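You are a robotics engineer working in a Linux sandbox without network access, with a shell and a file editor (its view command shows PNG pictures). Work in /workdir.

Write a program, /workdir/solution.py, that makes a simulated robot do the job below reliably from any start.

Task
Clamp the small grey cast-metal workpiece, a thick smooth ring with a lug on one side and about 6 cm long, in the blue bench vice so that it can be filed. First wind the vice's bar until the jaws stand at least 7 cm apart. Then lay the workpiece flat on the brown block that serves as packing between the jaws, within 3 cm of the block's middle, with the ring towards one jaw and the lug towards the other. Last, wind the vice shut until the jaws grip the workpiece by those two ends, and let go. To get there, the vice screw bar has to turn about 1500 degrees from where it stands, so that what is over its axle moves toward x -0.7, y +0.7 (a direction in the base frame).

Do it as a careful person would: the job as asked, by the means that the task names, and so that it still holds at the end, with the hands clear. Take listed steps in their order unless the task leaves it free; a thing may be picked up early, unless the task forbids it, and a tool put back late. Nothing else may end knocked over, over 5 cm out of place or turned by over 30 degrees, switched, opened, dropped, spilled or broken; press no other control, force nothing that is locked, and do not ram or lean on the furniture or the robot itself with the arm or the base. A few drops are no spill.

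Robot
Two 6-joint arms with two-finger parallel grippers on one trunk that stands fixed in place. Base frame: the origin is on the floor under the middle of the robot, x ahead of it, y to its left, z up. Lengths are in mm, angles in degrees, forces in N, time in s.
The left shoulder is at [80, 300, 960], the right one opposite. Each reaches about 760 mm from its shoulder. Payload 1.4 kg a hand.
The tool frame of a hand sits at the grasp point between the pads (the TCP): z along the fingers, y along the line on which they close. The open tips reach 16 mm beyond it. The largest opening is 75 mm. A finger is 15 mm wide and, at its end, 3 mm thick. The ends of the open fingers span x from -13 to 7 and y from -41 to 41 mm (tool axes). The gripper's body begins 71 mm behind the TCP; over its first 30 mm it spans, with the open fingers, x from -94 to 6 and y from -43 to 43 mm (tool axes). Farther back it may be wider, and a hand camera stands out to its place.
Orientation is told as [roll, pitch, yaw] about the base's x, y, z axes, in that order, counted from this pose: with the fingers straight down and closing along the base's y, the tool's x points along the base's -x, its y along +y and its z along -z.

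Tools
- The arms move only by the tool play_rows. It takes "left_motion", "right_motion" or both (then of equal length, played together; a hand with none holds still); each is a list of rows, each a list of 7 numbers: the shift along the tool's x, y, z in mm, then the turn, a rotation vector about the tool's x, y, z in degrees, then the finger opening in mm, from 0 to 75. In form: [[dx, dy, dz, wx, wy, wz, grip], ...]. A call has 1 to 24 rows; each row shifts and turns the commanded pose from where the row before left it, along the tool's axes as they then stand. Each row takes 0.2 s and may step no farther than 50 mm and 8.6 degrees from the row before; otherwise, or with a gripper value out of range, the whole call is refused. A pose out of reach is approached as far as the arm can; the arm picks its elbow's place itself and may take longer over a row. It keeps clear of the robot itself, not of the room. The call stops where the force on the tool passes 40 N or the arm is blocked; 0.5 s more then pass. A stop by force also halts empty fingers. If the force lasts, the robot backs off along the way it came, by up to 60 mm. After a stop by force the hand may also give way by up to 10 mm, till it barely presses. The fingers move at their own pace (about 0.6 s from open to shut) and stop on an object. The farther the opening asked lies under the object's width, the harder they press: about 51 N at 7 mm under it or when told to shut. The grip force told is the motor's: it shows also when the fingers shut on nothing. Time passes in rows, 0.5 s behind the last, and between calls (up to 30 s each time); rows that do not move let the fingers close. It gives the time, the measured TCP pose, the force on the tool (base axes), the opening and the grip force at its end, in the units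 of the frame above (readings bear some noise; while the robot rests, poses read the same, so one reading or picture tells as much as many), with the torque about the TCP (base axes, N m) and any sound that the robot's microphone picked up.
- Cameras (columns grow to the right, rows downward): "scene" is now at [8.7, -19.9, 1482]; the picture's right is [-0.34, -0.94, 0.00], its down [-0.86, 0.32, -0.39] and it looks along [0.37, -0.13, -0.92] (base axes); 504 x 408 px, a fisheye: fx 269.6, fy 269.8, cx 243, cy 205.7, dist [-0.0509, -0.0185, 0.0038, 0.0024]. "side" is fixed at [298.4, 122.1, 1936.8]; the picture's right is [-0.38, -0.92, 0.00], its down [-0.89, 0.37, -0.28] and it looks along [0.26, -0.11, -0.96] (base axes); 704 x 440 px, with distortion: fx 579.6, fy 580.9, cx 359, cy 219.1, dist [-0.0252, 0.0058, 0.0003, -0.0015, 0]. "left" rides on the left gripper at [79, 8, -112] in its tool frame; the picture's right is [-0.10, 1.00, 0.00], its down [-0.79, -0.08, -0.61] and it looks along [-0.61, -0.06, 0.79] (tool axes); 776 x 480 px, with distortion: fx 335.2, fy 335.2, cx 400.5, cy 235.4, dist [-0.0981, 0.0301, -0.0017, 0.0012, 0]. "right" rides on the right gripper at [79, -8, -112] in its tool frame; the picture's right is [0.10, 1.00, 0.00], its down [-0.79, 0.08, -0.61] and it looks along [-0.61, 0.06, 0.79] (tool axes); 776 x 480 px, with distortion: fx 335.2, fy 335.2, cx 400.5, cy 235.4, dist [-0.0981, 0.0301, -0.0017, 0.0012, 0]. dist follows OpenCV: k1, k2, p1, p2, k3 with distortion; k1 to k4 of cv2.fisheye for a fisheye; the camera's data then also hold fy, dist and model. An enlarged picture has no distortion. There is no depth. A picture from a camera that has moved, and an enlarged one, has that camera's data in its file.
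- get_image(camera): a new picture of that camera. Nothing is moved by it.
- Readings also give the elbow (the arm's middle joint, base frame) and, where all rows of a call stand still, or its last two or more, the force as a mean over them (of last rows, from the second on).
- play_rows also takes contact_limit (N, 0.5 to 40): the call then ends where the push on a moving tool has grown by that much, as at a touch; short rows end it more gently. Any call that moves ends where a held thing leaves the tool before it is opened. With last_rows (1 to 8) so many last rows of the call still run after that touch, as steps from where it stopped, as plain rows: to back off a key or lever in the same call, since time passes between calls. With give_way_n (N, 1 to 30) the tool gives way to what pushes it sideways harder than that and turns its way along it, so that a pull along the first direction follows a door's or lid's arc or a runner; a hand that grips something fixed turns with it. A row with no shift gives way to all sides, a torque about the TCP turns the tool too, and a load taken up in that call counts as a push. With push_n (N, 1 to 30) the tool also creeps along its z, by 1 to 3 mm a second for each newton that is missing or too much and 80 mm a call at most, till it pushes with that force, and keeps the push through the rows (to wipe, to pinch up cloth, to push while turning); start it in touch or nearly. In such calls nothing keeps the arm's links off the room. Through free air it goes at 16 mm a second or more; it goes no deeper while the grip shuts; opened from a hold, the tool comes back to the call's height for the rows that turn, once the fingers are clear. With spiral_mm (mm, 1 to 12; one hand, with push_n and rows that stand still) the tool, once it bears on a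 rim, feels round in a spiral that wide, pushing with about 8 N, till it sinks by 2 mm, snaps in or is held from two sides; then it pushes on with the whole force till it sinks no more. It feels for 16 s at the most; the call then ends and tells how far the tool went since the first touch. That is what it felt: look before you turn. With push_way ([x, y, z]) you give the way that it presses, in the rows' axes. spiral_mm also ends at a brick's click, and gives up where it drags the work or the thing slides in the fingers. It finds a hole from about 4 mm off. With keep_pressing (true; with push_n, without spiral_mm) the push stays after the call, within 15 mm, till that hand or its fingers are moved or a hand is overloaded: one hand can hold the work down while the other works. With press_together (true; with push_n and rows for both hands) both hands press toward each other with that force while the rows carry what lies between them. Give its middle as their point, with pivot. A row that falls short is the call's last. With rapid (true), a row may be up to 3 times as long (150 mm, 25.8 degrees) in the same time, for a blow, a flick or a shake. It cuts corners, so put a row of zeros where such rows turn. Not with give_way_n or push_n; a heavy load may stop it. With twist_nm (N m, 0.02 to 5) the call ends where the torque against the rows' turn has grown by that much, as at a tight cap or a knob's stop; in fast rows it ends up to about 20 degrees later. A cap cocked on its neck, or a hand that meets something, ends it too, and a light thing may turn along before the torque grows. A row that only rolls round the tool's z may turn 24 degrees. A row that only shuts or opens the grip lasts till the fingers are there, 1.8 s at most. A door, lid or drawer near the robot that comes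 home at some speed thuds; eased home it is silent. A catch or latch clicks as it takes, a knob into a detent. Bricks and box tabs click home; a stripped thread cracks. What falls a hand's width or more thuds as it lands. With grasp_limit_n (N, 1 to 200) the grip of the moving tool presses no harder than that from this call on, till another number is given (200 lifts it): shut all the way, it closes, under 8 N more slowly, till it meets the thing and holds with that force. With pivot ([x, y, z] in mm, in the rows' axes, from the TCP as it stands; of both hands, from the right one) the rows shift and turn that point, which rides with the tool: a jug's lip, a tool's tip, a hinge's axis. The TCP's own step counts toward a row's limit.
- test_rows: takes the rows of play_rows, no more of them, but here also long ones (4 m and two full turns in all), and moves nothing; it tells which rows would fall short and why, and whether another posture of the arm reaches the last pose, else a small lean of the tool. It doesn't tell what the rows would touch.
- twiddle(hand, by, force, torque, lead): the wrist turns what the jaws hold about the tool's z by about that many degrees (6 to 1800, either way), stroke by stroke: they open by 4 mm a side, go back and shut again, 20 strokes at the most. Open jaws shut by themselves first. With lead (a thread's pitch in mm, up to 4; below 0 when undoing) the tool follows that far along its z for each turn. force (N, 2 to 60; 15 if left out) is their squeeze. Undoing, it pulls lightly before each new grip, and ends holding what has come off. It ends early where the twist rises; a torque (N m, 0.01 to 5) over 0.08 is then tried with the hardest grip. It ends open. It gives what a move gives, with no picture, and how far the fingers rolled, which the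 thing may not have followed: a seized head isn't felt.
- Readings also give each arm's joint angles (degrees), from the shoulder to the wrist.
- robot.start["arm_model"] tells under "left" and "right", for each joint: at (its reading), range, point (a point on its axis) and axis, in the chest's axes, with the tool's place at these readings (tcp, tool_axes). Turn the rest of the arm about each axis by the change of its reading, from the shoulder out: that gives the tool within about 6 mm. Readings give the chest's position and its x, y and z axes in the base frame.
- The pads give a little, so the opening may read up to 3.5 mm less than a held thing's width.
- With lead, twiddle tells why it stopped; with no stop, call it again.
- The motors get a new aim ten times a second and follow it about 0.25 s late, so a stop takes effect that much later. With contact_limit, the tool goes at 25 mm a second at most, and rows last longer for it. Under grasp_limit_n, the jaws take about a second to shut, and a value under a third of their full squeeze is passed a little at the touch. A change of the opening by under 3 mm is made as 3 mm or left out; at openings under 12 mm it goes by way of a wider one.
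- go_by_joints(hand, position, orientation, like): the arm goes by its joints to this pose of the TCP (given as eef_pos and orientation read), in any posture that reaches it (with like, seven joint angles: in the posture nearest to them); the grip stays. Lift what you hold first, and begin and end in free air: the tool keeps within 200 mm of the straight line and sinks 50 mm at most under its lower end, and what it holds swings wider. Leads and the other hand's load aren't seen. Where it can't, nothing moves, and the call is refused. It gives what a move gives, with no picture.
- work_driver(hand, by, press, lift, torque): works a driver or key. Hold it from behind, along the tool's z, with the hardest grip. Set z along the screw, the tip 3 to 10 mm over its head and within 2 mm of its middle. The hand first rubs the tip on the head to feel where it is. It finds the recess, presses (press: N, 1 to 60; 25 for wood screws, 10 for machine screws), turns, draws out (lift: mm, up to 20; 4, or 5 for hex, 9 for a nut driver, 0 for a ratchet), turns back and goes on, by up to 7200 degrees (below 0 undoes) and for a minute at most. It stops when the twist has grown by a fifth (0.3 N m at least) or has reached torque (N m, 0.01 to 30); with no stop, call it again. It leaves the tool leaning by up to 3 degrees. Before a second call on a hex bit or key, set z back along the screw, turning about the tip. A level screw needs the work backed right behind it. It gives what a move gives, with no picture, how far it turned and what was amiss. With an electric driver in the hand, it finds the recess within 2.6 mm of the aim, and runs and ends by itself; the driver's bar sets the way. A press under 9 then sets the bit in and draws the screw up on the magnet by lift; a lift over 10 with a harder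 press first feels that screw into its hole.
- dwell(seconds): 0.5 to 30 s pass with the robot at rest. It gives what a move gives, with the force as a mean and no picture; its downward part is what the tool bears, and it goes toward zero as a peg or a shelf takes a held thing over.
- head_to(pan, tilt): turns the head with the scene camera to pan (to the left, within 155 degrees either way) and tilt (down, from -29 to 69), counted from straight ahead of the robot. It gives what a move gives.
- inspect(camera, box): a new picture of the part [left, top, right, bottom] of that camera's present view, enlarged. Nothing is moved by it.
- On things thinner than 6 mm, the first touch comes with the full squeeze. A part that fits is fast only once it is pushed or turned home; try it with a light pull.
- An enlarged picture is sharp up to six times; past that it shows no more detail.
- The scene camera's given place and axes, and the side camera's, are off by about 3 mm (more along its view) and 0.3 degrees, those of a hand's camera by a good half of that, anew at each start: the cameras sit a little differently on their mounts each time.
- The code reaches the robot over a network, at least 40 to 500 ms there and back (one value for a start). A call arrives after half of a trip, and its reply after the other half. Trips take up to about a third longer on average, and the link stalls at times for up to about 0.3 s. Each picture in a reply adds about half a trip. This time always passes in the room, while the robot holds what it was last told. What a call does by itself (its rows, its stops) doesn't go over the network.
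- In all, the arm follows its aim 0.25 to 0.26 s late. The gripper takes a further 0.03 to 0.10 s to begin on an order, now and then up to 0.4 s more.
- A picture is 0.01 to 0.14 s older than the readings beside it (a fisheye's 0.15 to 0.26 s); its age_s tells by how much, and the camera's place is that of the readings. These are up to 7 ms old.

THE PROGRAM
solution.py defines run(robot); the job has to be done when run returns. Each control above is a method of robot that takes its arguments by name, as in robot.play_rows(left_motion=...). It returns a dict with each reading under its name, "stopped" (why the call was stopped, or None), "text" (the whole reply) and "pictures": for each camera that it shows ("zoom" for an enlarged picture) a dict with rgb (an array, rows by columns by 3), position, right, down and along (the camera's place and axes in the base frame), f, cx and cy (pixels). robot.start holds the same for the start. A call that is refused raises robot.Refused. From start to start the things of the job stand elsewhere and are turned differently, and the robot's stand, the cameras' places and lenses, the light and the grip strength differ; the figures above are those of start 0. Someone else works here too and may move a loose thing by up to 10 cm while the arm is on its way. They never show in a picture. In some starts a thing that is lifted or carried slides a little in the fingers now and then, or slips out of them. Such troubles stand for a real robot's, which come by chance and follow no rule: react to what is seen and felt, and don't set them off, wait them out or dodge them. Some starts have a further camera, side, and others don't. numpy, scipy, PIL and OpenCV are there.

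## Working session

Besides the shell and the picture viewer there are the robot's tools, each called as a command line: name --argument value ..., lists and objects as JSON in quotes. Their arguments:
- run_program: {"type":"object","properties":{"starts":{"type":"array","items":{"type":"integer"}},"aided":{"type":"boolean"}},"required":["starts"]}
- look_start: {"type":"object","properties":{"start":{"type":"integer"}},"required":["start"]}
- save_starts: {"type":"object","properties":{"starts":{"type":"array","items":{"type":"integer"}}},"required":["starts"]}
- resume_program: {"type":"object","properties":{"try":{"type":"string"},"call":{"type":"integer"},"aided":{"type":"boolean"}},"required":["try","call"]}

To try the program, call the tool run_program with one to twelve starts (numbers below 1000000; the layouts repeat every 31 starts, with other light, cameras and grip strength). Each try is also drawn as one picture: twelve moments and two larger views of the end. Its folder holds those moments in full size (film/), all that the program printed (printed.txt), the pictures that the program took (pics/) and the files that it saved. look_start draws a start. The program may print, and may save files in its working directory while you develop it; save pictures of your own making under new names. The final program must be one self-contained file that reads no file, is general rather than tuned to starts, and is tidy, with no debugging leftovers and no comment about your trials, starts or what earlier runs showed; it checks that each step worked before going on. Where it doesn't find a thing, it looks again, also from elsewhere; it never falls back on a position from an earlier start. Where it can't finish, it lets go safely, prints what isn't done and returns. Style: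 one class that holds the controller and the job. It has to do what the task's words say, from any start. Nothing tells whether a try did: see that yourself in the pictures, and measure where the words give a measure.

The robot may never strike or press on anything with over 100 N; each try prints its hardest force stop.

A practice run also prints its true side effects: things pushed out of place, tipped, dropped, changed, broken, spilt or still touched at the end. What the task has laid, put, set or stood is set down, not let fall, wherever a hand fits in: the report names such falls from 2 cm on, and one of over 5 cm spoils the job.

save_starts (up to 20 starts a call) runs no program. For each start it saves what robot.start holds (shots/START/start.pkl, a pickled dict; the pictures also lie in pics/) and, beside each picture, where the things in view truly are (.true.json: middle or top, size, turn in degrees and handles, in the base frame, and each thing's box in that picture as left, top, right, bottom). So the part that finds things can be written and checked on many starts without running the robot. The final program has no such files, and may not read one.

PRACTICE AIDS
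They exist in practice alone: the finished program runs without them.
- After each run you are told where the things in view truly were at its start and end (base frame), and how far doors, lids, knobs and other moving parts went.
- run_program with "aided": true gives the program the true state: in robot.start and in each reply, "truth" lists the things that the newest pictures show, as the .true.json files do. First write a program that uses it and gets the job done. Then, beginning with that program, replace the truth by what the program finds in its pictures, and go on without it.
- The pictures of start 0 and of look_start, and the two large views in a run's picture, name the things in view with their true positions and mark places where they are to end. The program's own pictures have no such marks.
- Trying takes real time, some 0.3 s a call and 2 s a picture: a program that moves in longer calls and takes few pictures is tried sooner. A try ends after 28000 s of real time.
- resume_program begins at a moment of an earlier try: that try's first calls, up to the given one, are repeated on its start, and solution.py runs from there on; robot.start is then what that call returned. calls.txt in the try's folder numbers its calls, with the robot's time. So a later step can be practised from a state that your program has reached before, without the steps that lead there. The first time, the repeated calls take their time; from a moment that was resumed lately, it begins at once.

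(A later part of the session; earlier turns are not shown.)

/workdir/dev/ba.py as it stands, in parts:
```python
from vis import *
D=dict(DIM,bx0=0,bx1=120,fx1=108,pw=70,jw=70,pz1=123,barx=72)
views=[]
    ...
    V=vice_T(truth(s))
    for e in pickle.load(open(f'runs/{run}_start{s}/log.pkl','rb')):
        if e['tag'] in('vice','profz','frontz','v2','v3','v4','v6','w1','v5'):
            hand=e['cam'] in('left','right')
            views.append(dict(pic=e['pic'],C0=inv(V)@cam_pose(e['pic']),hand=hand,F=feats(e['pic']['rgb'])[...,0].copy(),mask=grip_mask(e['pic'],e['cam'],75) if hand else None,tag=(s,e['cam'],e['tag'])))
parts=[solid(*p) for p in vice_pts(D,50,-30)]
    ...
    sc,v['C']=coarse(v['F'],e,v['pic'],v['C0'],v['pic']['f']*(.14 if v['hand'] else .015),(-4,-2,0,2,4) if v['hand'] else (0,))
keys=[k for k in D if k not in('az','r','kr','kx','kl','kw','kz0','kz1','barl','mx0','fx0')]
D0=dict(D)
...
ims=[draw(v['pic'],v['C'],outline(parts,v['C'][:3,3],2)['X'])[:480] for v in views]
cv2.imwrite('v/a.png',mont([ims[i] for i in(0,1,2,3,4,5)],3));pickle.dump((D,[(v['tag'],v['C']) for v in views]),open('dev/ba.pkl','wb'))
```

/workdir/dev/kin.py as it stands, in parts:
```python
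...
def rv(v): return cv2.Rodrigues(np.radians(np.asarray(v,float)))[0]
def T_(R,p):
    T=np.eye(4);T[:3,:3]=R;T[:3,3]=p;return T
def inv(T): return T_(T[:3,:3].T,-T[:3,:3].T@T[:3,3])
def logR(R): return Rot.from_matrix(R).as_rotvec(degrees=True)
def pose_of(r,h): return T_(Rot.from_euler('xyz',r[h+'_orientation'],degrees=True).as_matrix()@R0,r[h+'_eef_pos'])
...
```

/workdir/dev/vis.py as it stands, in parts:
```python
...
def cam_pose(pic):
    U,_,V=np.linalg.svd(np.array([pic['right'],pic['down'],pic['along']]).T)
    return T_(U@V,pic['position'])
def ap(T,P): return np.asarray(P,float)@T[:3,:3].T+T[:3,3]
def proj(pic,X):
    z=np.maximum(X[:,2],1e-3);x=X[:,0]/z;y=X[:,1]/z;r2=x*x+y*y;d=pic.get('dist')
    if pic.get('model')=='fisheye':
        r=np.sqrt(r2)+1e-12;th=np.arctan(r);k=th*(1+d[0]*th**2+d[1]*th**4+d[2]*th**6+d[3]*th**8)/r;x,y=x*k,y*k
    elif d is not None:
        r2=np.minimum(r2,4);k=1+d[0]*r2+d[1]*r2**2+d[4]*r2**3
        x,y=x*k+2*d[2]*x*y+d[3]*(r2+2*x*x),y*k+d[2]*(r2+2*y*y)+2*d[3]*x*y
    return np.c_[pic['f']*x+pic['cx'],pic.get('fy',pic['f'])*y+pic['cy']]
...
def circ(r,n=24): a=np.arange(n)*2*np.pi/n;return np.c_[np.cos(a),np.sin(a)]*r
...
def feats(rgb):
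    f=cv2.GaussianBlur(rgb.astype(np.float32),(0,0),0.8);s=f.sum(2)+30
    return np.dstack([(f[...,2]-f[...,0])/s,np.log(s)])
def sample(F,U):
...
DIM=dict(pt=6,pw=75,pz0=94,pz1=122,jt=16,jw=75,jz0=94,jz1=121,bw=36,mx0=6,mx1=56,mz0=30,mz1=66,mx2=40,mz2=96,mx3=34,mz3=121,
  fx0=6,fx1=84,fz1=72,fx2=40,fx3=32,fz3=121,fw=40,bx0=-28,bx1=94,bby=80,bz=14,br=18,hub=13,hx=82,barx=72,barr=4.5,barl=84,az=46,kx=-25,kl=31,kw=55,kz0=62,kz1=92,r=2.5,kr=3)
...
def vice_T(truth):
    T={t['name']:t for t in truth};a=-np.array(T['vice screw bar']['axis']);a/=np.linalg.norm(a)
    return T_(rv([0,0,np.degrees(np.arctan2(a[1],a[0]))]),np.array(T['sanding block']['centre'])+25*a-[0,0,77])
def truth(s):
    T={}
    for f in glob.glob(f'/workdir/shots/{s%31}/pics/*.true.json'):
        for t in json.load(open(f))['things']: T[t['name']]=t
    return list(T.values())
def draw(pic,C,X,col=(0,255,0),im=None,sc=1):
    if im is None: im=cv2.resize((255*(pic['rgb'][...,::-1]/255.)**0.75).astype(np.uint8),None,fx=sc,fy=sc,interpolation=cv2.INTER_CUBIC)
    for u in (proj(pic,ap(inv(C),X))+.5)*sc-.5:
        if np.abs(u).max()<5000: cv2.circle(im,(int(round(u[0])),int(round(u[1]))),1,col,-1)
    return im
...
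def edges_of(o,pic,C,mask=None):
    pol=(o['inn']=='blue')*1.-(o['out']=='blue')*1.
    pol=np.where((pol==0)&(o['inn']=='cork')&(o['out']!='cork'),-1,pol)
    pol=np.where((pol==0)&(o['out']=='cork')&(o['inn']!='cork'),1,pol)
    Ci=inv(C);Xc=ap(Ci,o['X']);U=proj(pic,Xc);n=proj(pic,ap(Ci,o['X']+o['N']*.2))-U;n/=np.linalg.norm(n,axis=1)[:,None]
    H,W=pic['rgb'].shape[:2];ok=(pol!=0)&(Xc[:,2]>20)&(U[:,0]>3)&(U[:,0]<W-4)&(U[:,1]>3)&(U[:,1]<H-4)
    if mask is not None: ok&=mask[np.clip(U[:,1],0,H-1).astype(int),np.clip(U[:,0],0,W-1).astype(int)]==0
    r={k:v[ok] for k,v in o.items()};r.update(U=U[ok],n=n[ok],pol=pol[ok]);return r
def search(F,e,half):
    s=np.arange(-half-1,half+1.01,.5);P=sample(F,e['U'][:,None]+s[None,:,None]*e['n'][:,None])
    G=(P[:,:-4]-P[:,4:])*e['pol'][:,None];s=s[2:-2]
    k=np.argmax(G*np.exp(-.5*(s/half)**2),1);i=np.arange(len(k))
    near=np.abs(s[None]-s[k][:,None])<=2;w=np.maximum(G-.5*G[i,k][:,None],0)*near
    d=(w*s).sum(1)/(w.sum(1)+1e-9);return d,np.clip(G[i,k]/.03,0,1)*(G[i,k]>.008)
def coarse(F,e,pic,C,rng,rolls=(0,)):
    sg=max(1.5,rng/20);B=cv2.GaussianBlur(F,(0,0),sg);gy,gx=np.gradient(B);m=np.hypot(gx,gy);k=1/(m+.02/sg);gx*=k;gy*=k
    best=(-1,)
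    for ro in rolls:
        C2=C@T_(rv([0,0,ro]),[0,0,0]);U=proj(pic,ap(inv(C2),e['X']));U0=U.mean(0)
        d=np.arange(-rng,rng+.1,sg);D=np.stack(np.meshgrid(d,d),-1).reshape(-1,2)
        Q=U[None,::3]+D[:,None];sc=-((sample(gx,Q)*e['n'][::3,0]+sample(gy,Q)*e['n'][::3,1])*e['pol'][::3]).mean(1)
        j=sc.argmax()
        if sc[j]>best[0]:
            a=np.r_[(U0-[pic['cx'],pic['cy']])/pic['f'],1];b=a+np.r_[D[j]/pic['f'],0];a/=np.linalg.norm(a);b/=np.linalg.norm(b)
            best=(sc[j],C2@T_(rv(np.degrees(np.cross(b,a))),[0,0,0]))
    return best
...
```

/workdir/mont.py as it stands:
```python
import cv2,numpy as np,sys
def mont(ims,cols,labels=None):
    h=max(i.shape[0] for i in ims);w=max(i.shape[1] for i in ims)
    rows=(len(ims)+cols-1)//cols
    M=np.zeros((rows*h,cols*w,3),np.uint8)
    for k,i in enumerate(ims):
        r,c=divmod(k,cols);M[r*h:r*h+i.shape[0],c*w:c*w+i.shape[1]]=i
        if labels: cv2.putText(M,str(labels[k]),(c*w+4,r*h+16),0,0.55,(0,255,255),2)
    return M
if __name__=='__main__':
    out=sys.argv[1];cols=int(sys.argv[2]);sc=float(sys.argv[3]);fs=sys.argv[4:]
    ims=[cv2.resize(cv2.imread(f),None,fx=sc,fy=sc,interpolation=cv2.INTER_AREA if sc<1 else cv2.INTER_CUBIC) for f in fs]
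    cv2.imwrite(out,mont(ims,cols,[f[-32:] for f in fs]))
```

View /workdir/v/a.png

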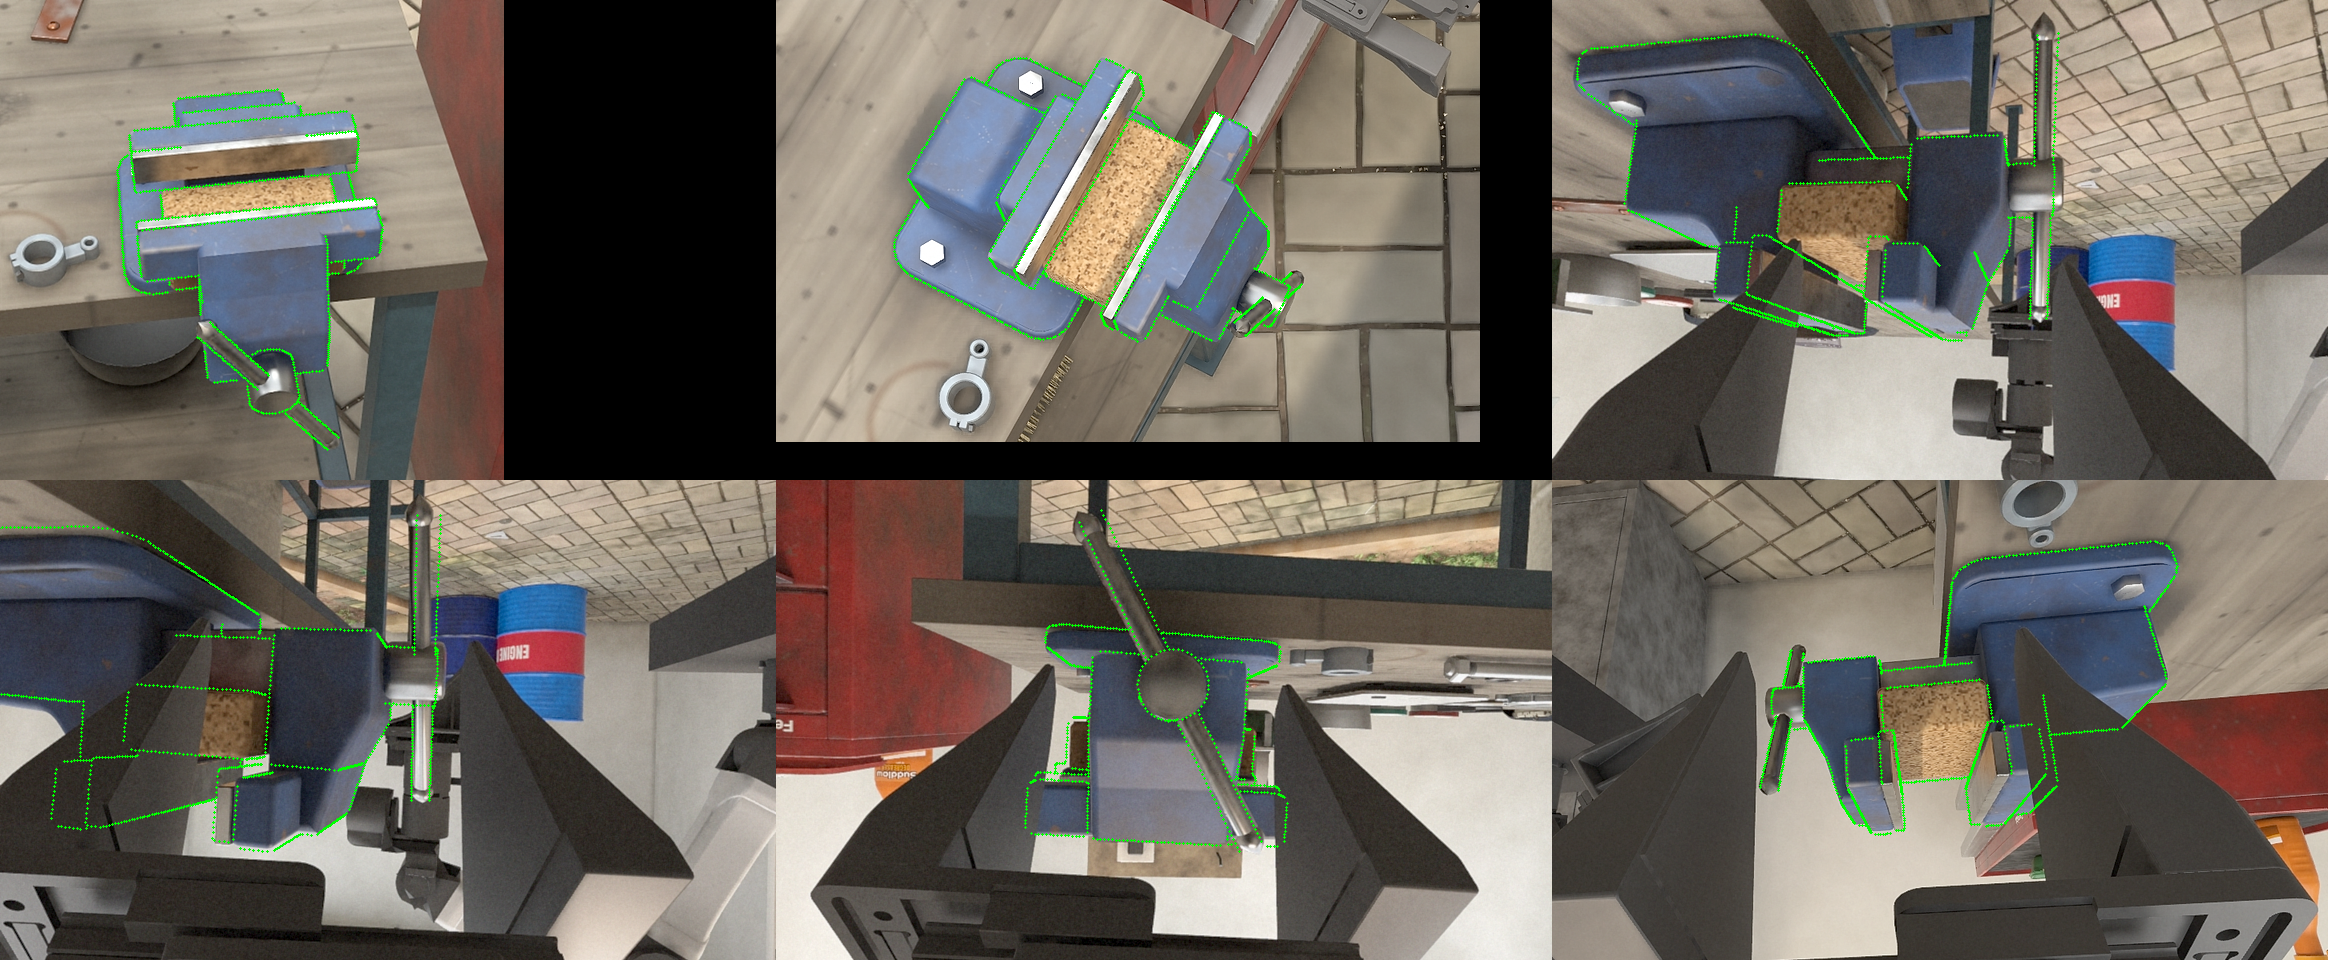

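```bash
cd /workdir; python3 - <<'E'
s=open('dev/vis.py').read()
s=s.replace("""    f=cv2.GaussianBlur(rgb.astype(np.float32),(0,0),0.8);s=f.sum(2)+30
    return np.dstack([(f[...,2]-f[...,0])/s,np.log(s)])""","""    f=cv2.GaussianBlur(rgb.astype(np.float32),(0,0),0.8);s=f.sum(2)+30
    return np.dstack([(f[...,2]-f[...,0])/s,f[...,2]-f[...,0],s])""")
s=s.replace("""    G=(P[:,:-4]-P[:,4:])*e['pol'][:,None];s=s[2:-2]
    k=np.argmax(G*np.exp(-.5*(s/half)**2),1);i=np.arange(len(k))
    near=np.abs(s[None]-s[k][:,None])<=2;w=np.maximum(G-.5*G[i,k][:,None],0)*near
""","""    dP=P[:,:-4]-P[:,4:];s=s[2:-2];G=dP[...,0]*e['pol'][:,None]
    k=np.argmax(G*np.exp(-.5*(s/half)**2),1);i=np.arange(len(k))
    L=dP[...,1]*e['pol'][:,None]*(np.abs(s[None]-s[k][:,None])<=2.5);w=np.maximum(L-.5*L.max(1)[:,None],0)
""")
s=s.replace("sg=max(1.5,rng/20);B=cv2.GaussianBlur(F,","sg=max(1.5,rng/20);B=cv2.GaussianBlur(F[...,0],")
s=s.replace("    r={k:v[ok] for k,v in o.items()}","    r={k:v[ok] for k,v in o.items()}")
open('dev/vis.py','w').write(s)
s=open('dev/ba.py').read()
s=s.replace("D=dict(DIM,bx0=0,bx1=120,fx1=108,pw=70,jw=70,pz1=123,barx=72)","D=dict(DIM,**{'pt': 6.0, 'pw': 70, 'pz0': 97, 'pz1': 124.0, 'jt': 20.0, 'jw': 70.0, 'jz0': 97, 'jz1': 124, 'bw': 37, 'mx0': 8.0, 'mx1': 56, 'mz0': 30.3, 'mz1': 68.7, 'mx2': 43.1, 'mz2': 92.2, 'mx3': 34.6, 'mz3': 124, 'fx0': 8.0, 'fx1': 115.0, 'fz1': 69.0, 'fx2': 41.4, 'fx3': 36, 'fz3': 124, 'fw': 39.3, 'bx0': -7.6, 'bx1': 121.9, 'bby': 84.5, 'bz': 14.3, 'br': 20.9, 'hub': 14, 'hx': 85, 'barx': 72, 'barr': 4.5})")
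s=s.replace("""    for e in pickle.load(open(f'runs/{run}_start{s}/log.pkl','rb')):
""","""    for e in pickle.load(open(f'runs/{run}_start{s}/log.pkl','rb')):
        if e['cam']!='zoom': lastcam=e['cam']
        elif e['tag'].endswith('z'): e['cam']=lastcam
""")
s=s.replace("F=feats(e['pic']['rgb'])[...,0].copy()","F=feats(e['pic']['rgb'])").replace("'barl','mx0','fx0')","'barl','barx')").replace("'v5'):","'v5','prof','front','wpz'):")
s=s.replace("for i in(0,1,2,3,4,5)],3)","for i in(3,5,7,9)],2)")
open('dev/ba.py','w').write(s)
E
export OMP_NUM_THREADS=1; time python3 dev/ba.py
```

```text
{'pt': 8.4, 'pw': 70.7, 'pz0': 95.3, 'pz1': 125.0, 'jt': 17.6, 'jw': 70.9, 'jz0': 98.6, 'jz1': 126.9, 'bw': 37.2, 'mx0': 8.6, 'mx1': 55.9, 'mz0': 31.0, 'mz1': 69.2, 'mx2': 42.2, 'mz2': 95.7, 'mx3': 34.8, 'mz3': 125.7, 'fx0': 10.9, 'fx1': 115.2, 'fz1': 69.1, 'fx2': 50.5, 'fx3': 38.6, 'fz3': 126.1, 'fw': 39.7, 'bx0': -7.6, 'bx1': 121.6, 'bby': 84.5, 'bz': 14.0, 'br': 20.7, 'hub': 14.6, 'hx': 83.2, 'barx': 72.0, 'barr': 5.2, 'barl': 84.0, 'az': 46.0, 'kx': -25.0, 'kl': 31.0, 'kw': 55.0, 'kz0': 62.0, 'kz1': 92.0, 'r': 2.5, 'kr': 3.0}
(32, 'zoom', 'vice') [-2.6 -0.3  1.8  0.1 -0.   0.1] 0.28
(32, 'zoom', 'vice') [-1.2  1.   0.3  0.  -0.2  0.1] 0.29
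(32, 'right', 'prof') [-8.1  1.6  6.2  2.2  1.5 -1.8] 0.43
(32, 'right', 'profz') [-7.2  0.7  6.   2.   1.4 -1.8] 0.33
(32, 'right', 'prof') [-7.9 -1.4  8.   1.7  1.6 -1.9] 0.41
(32, 'right', 'profz') [-8.  -2.5  8.6  1.4  1.7 -1.8] 0.25
(32, 'right', 'front') [-0.8 -1.9  4.7 -0.5  0.4 -2.8] 0.29
(32, 'right', 'frontz') [-0.9 -1.6  4.9 -0.5  0.5 -2.8] 0.22
(32, 'left', 'prof') [-0.7  7.8 -0.9  1.8  0.7  0.3] 0.36
(32, 'left', 'profz') [-0.6  7.  -1.3  1.7  0.7  0.3] 0.29
(32, 'left', 'wpz') [-7.6  5.   0.4  0.4  1.8  1.4] 0.1
(32, 'left', 'wpz') [-10.8   3.7  -3.4  -1.2   2.3   2. ] 0.1
(0, 'zoom', 'vice') [ 1.3 -2.6  0.9  0.3  0.  -0.1] 0.29
(0, 'zoom', 'vice') [ 0.2  0.7  2.  -0.1  0.2 -0. ] 0.28
(2, 'zoom', 'vice') [-1.2  0.3  0.4 -0.   0.   0.2] 0.42
(2, 'zoom', 'vice') [0.4 0.1 0.6 0.1 0.1 0. ] 0.21
(5, 'zoom', 'vice') [-0.4  0.5 -1.4  0.2  0.2  0.1] 0.33
(5, 'zoom', 'vice') [-1.2  1.1  0.8  0.  -0.   0. ] 0.28
(13, 'zoom', 'vice') [-3.6  2.5  0.4  0.1 -0.   0.3] 0.35
(13, 'zoom', 'vice') [-0.5  0.3 -2.4 -0.  -0.  -0. ] 0.29
(17, 'zoom', 'vice') [ 1.3 -0.4 -2.2 -0.1 -0.2 -0.1] 0.36
(17, 'zoom', 'vice') [-0.8  0.1  0.   0.2  0.1  0.1] 0.34
(1, 'right', 'v2') [ 0.9 -1.1  2.9 -0.3  0.2 -2.4] 0.21
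(1, 'right', 'v3') [ 1.5  0.6  3.5  0.1  0.2 -2.3] 0.26
(1, 'right', 'v4') [-5.  -5.3  4.8  0.9  0.3 -2.4] 0.47
(1, 'right', 'v5') [-1.9 -1.9  1.8  0.1  0.6 -2.7] 0.37
(1, 'left', 'w1') [-8.4  1.1  0.4 -1.   1.7 -0.2] 0.37
(1, 'left', 'v6') [-1.8  1.3  0.2  0.2  1.3  0.2] 0.47
real	0m51.059s
user	0m50.861s
sys	0m0.240s
```

View /workdir/v/a.png

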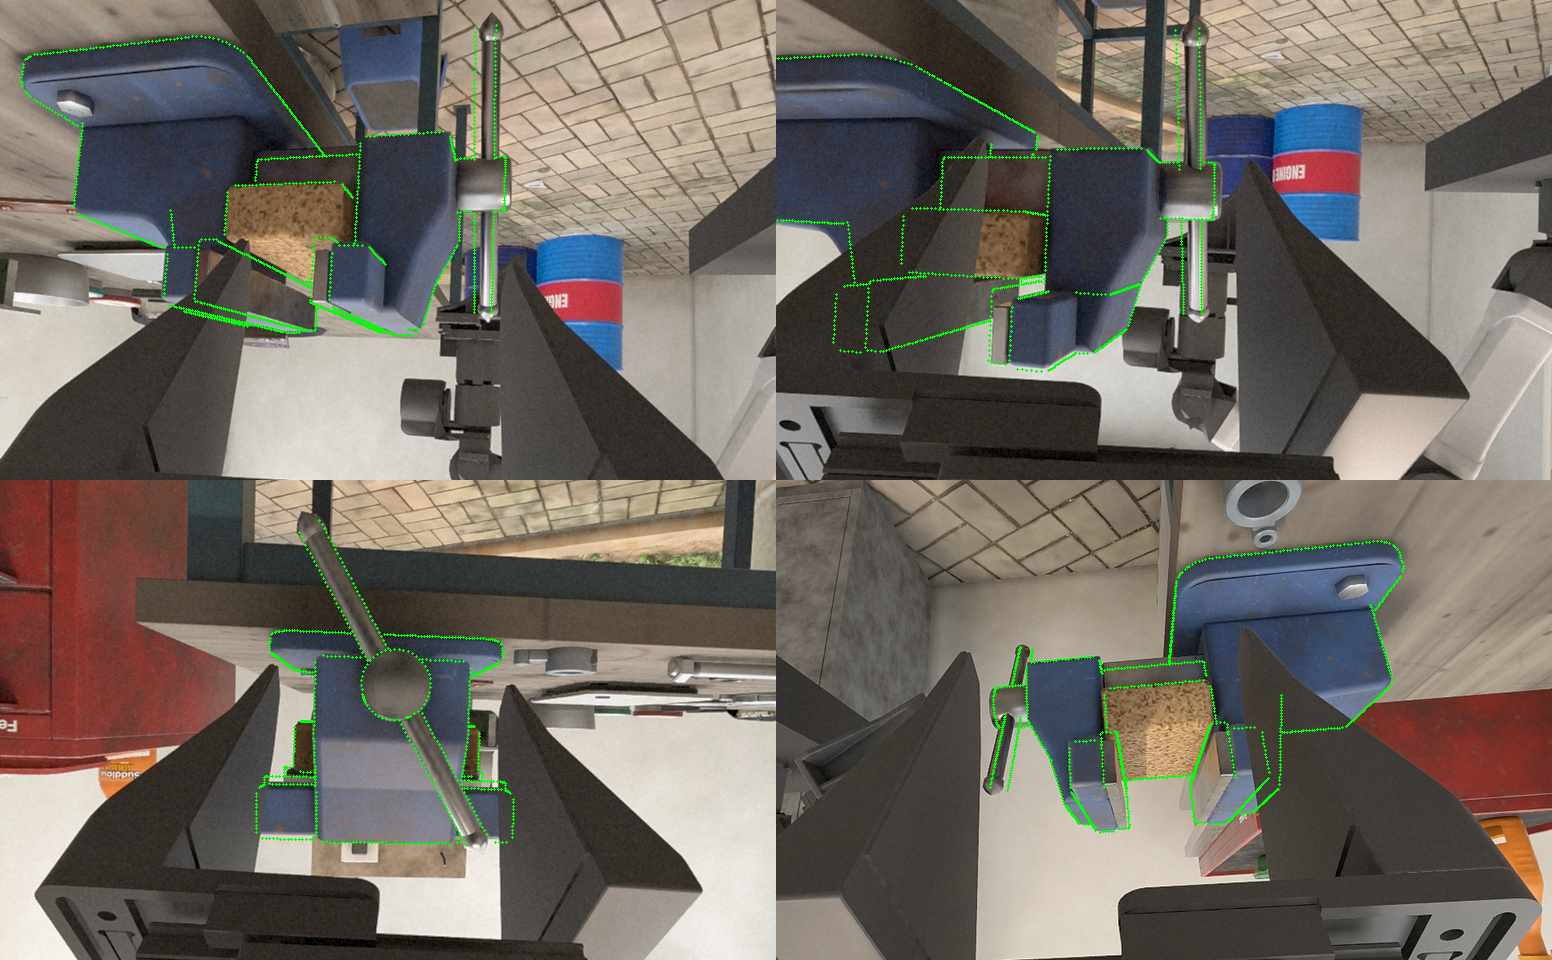

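```bash
cd /workdir; export OMP_NUM_THREADS=1; cat > dev/t4.py <<'E'
from vis import *
D,CS=pickle.load(open('dev/ba.pkl','rb'))
def cyl(r,z0,z1,x=0): return np.array([(a+x,b,z) for a,b in circ(r,32) for z in(z0,z1)])
def wp_lines():
    L=[]
    def ring(r,z,x=0): L.append(np.c_[circ(r,int(r*5))+[x,0],np.full(int(r*5),z)])
    ring(17,0);ring(17,17);ring(11,17.3);ring(6,0,35);ring(6,12,35);ring(2.5,12,35)
    for y in(-5,5):
        for z in(0,8): L.append(np.c_[np.linspace(17,30,10),np.full(10,y),np.full(10,z)])
    for y in(-6,6):
        for x in(-21,-16): L.append(np.c_[np.full(10,x),np.full(10,y),np.linspace(0,18,10)])
    return np.vstack(L)
ims=[]
Cs=[c for t,c in CS if t[0]==32]
L=pickle.load(open('runs/005_start32/log.pkl','rb'))
V=vice_T(truth(32));W=inv(V)@T_(rv([0,0,106+180]),[577,62,868])@T_(np.eye(3),[-10,0,0])
vz=[e for e in L if e['tag']=='vice'];wz=[e for e in L if e['tag']=='wp' and e['cam']=='zoom'];hz=[e for e in L if e['tag']=='wpz']
for e,C in [(wz[0],Cs[0]),(wz[1],Cs[1]),(hz[0],Cs[-2]),(hz[1],Cs[-1])]:
    pic=e['pic'];u=proj(pic,ap(inv(C)@W,[[8,0,9]]))[0];ppm=pic['f']/np.linalg.norm(C[:3,3]-W[:3,3]);sc=7/ppm
    im=draw(pic,C,ap(W,wp_lines()),sc=sc);x,y=(u*sc).astype(int);ims.append(cv2.getRectSubPix(im,(480,400),(float(x),float(y))))
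cv2.imwrite('v/a.png',mont(ims,4))
# closed-form FK check
def fk(q,s):
    m=-s;a1=m*q[0];P=q[1]+q[3]+q[4];r=np.radians
    x=20+264*np.sin(r(q[1]))+252.2*np.sin(r(q[1]+q[3]-13.75))+74*np.sin(r(P));z=264*np.cos(r(q[1]))+252.2*np.cos(r(q[1]+q[3]-13.75))+74*np.cos(r(P))
    R=rv([0,0,a1])@rv([0,P,0])@rv([m*(q[5]-90),0,0])@rv([0,0,m*q[6]])
    return T_(R,np.array([60,300*s,960])+rv([0,0,a1])@[x,0,z]+R@[44,0,166.4])
for e in (pickle.load(open('runs/004_start1/log.pkl','rb'))+L)[::3]:
    for h,s in(('left',1),('right',-1)):
        E=inv(pose_of(e['state'],h))@fk(e['state'][h+'_joint angles'],s);print(E[:3,3].round(1),logR(E[:3,:3]).round(1),end=' | ')
    print()
e=hz[0];print((inv(pose_of(e['state'],'left'))@cam_pose(e['pic'])).round(4))
E
python3 dev/t4.py
```

```text
[ 0.2 -0.1  0.2] [-0.  0.  0.] | [-0.5 -0.4 -0.1] [ 0.1 -0.   0. ] | 
[ 0.2 -0.   0.2] [-0.  0.  0.] | [-0.1 -0.1 -0.2] [ 0. -0. -0.] | 
[ 0.2 -0.   0.2] [-0.  0.  0.] | [ 0.2 -0.4  0.1] [ 0.1  0.  -0. ] | 
[ 0.2 -0.   0.2] [-0.  0.  0.] | [0.1 0.  0.1] [-0. -0.  0.] | 
[0.2 0.6 0.3] [-0.  0.  0.] | [0.2 0.2 0.1] [-0.   0.1  0. ] | 
[-0.2  0.1 -0.3] [-0.1 -0.   0. ] | [0.5 0.2 0.5] [-0.1  0.1  0. ] | 
[0.3 0.2 0.4] [-0.   0.1 -0. ] | [ 0.1 -0.1  0.4] [-0.  0. -0.] | 
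[0.3 0.2 0.4] [-0.   0.1 -0. ] | [ 0.2 -0.4 -0.1] [ 0.  0. -0.] | 
[0.3 0.2 0.4] [-0.   0.1 -0. ] | [-0.7  0.1  0. ] [ 0.1 -0.  -0.1] | 
[-0.1 -0.1  0.6] [0. 0. 0.] | [ 0.7 -0.4  0.3] [ 0.1  0.1 -0. ] | 
[-0.4 -0.   0. ] [-0.1 -0.  -0. ] | [-0.1 -0.1  0. ] [-0.  0. -0.] | 
[[-9.800000e-02 -7.875000e-01 -6.085000e-01  7.958870e+01]
 [ 9.952000e-01 -7.860000e-02 -5.850000e-02  7.667000e+00]
 [-1.800000e-03 -6.113000e-01  7.914000e-01 -1.128507e+02]
 [ 0.000000e+00  0.000000e+00  0.000000e+00  1.000000e+00]]
```

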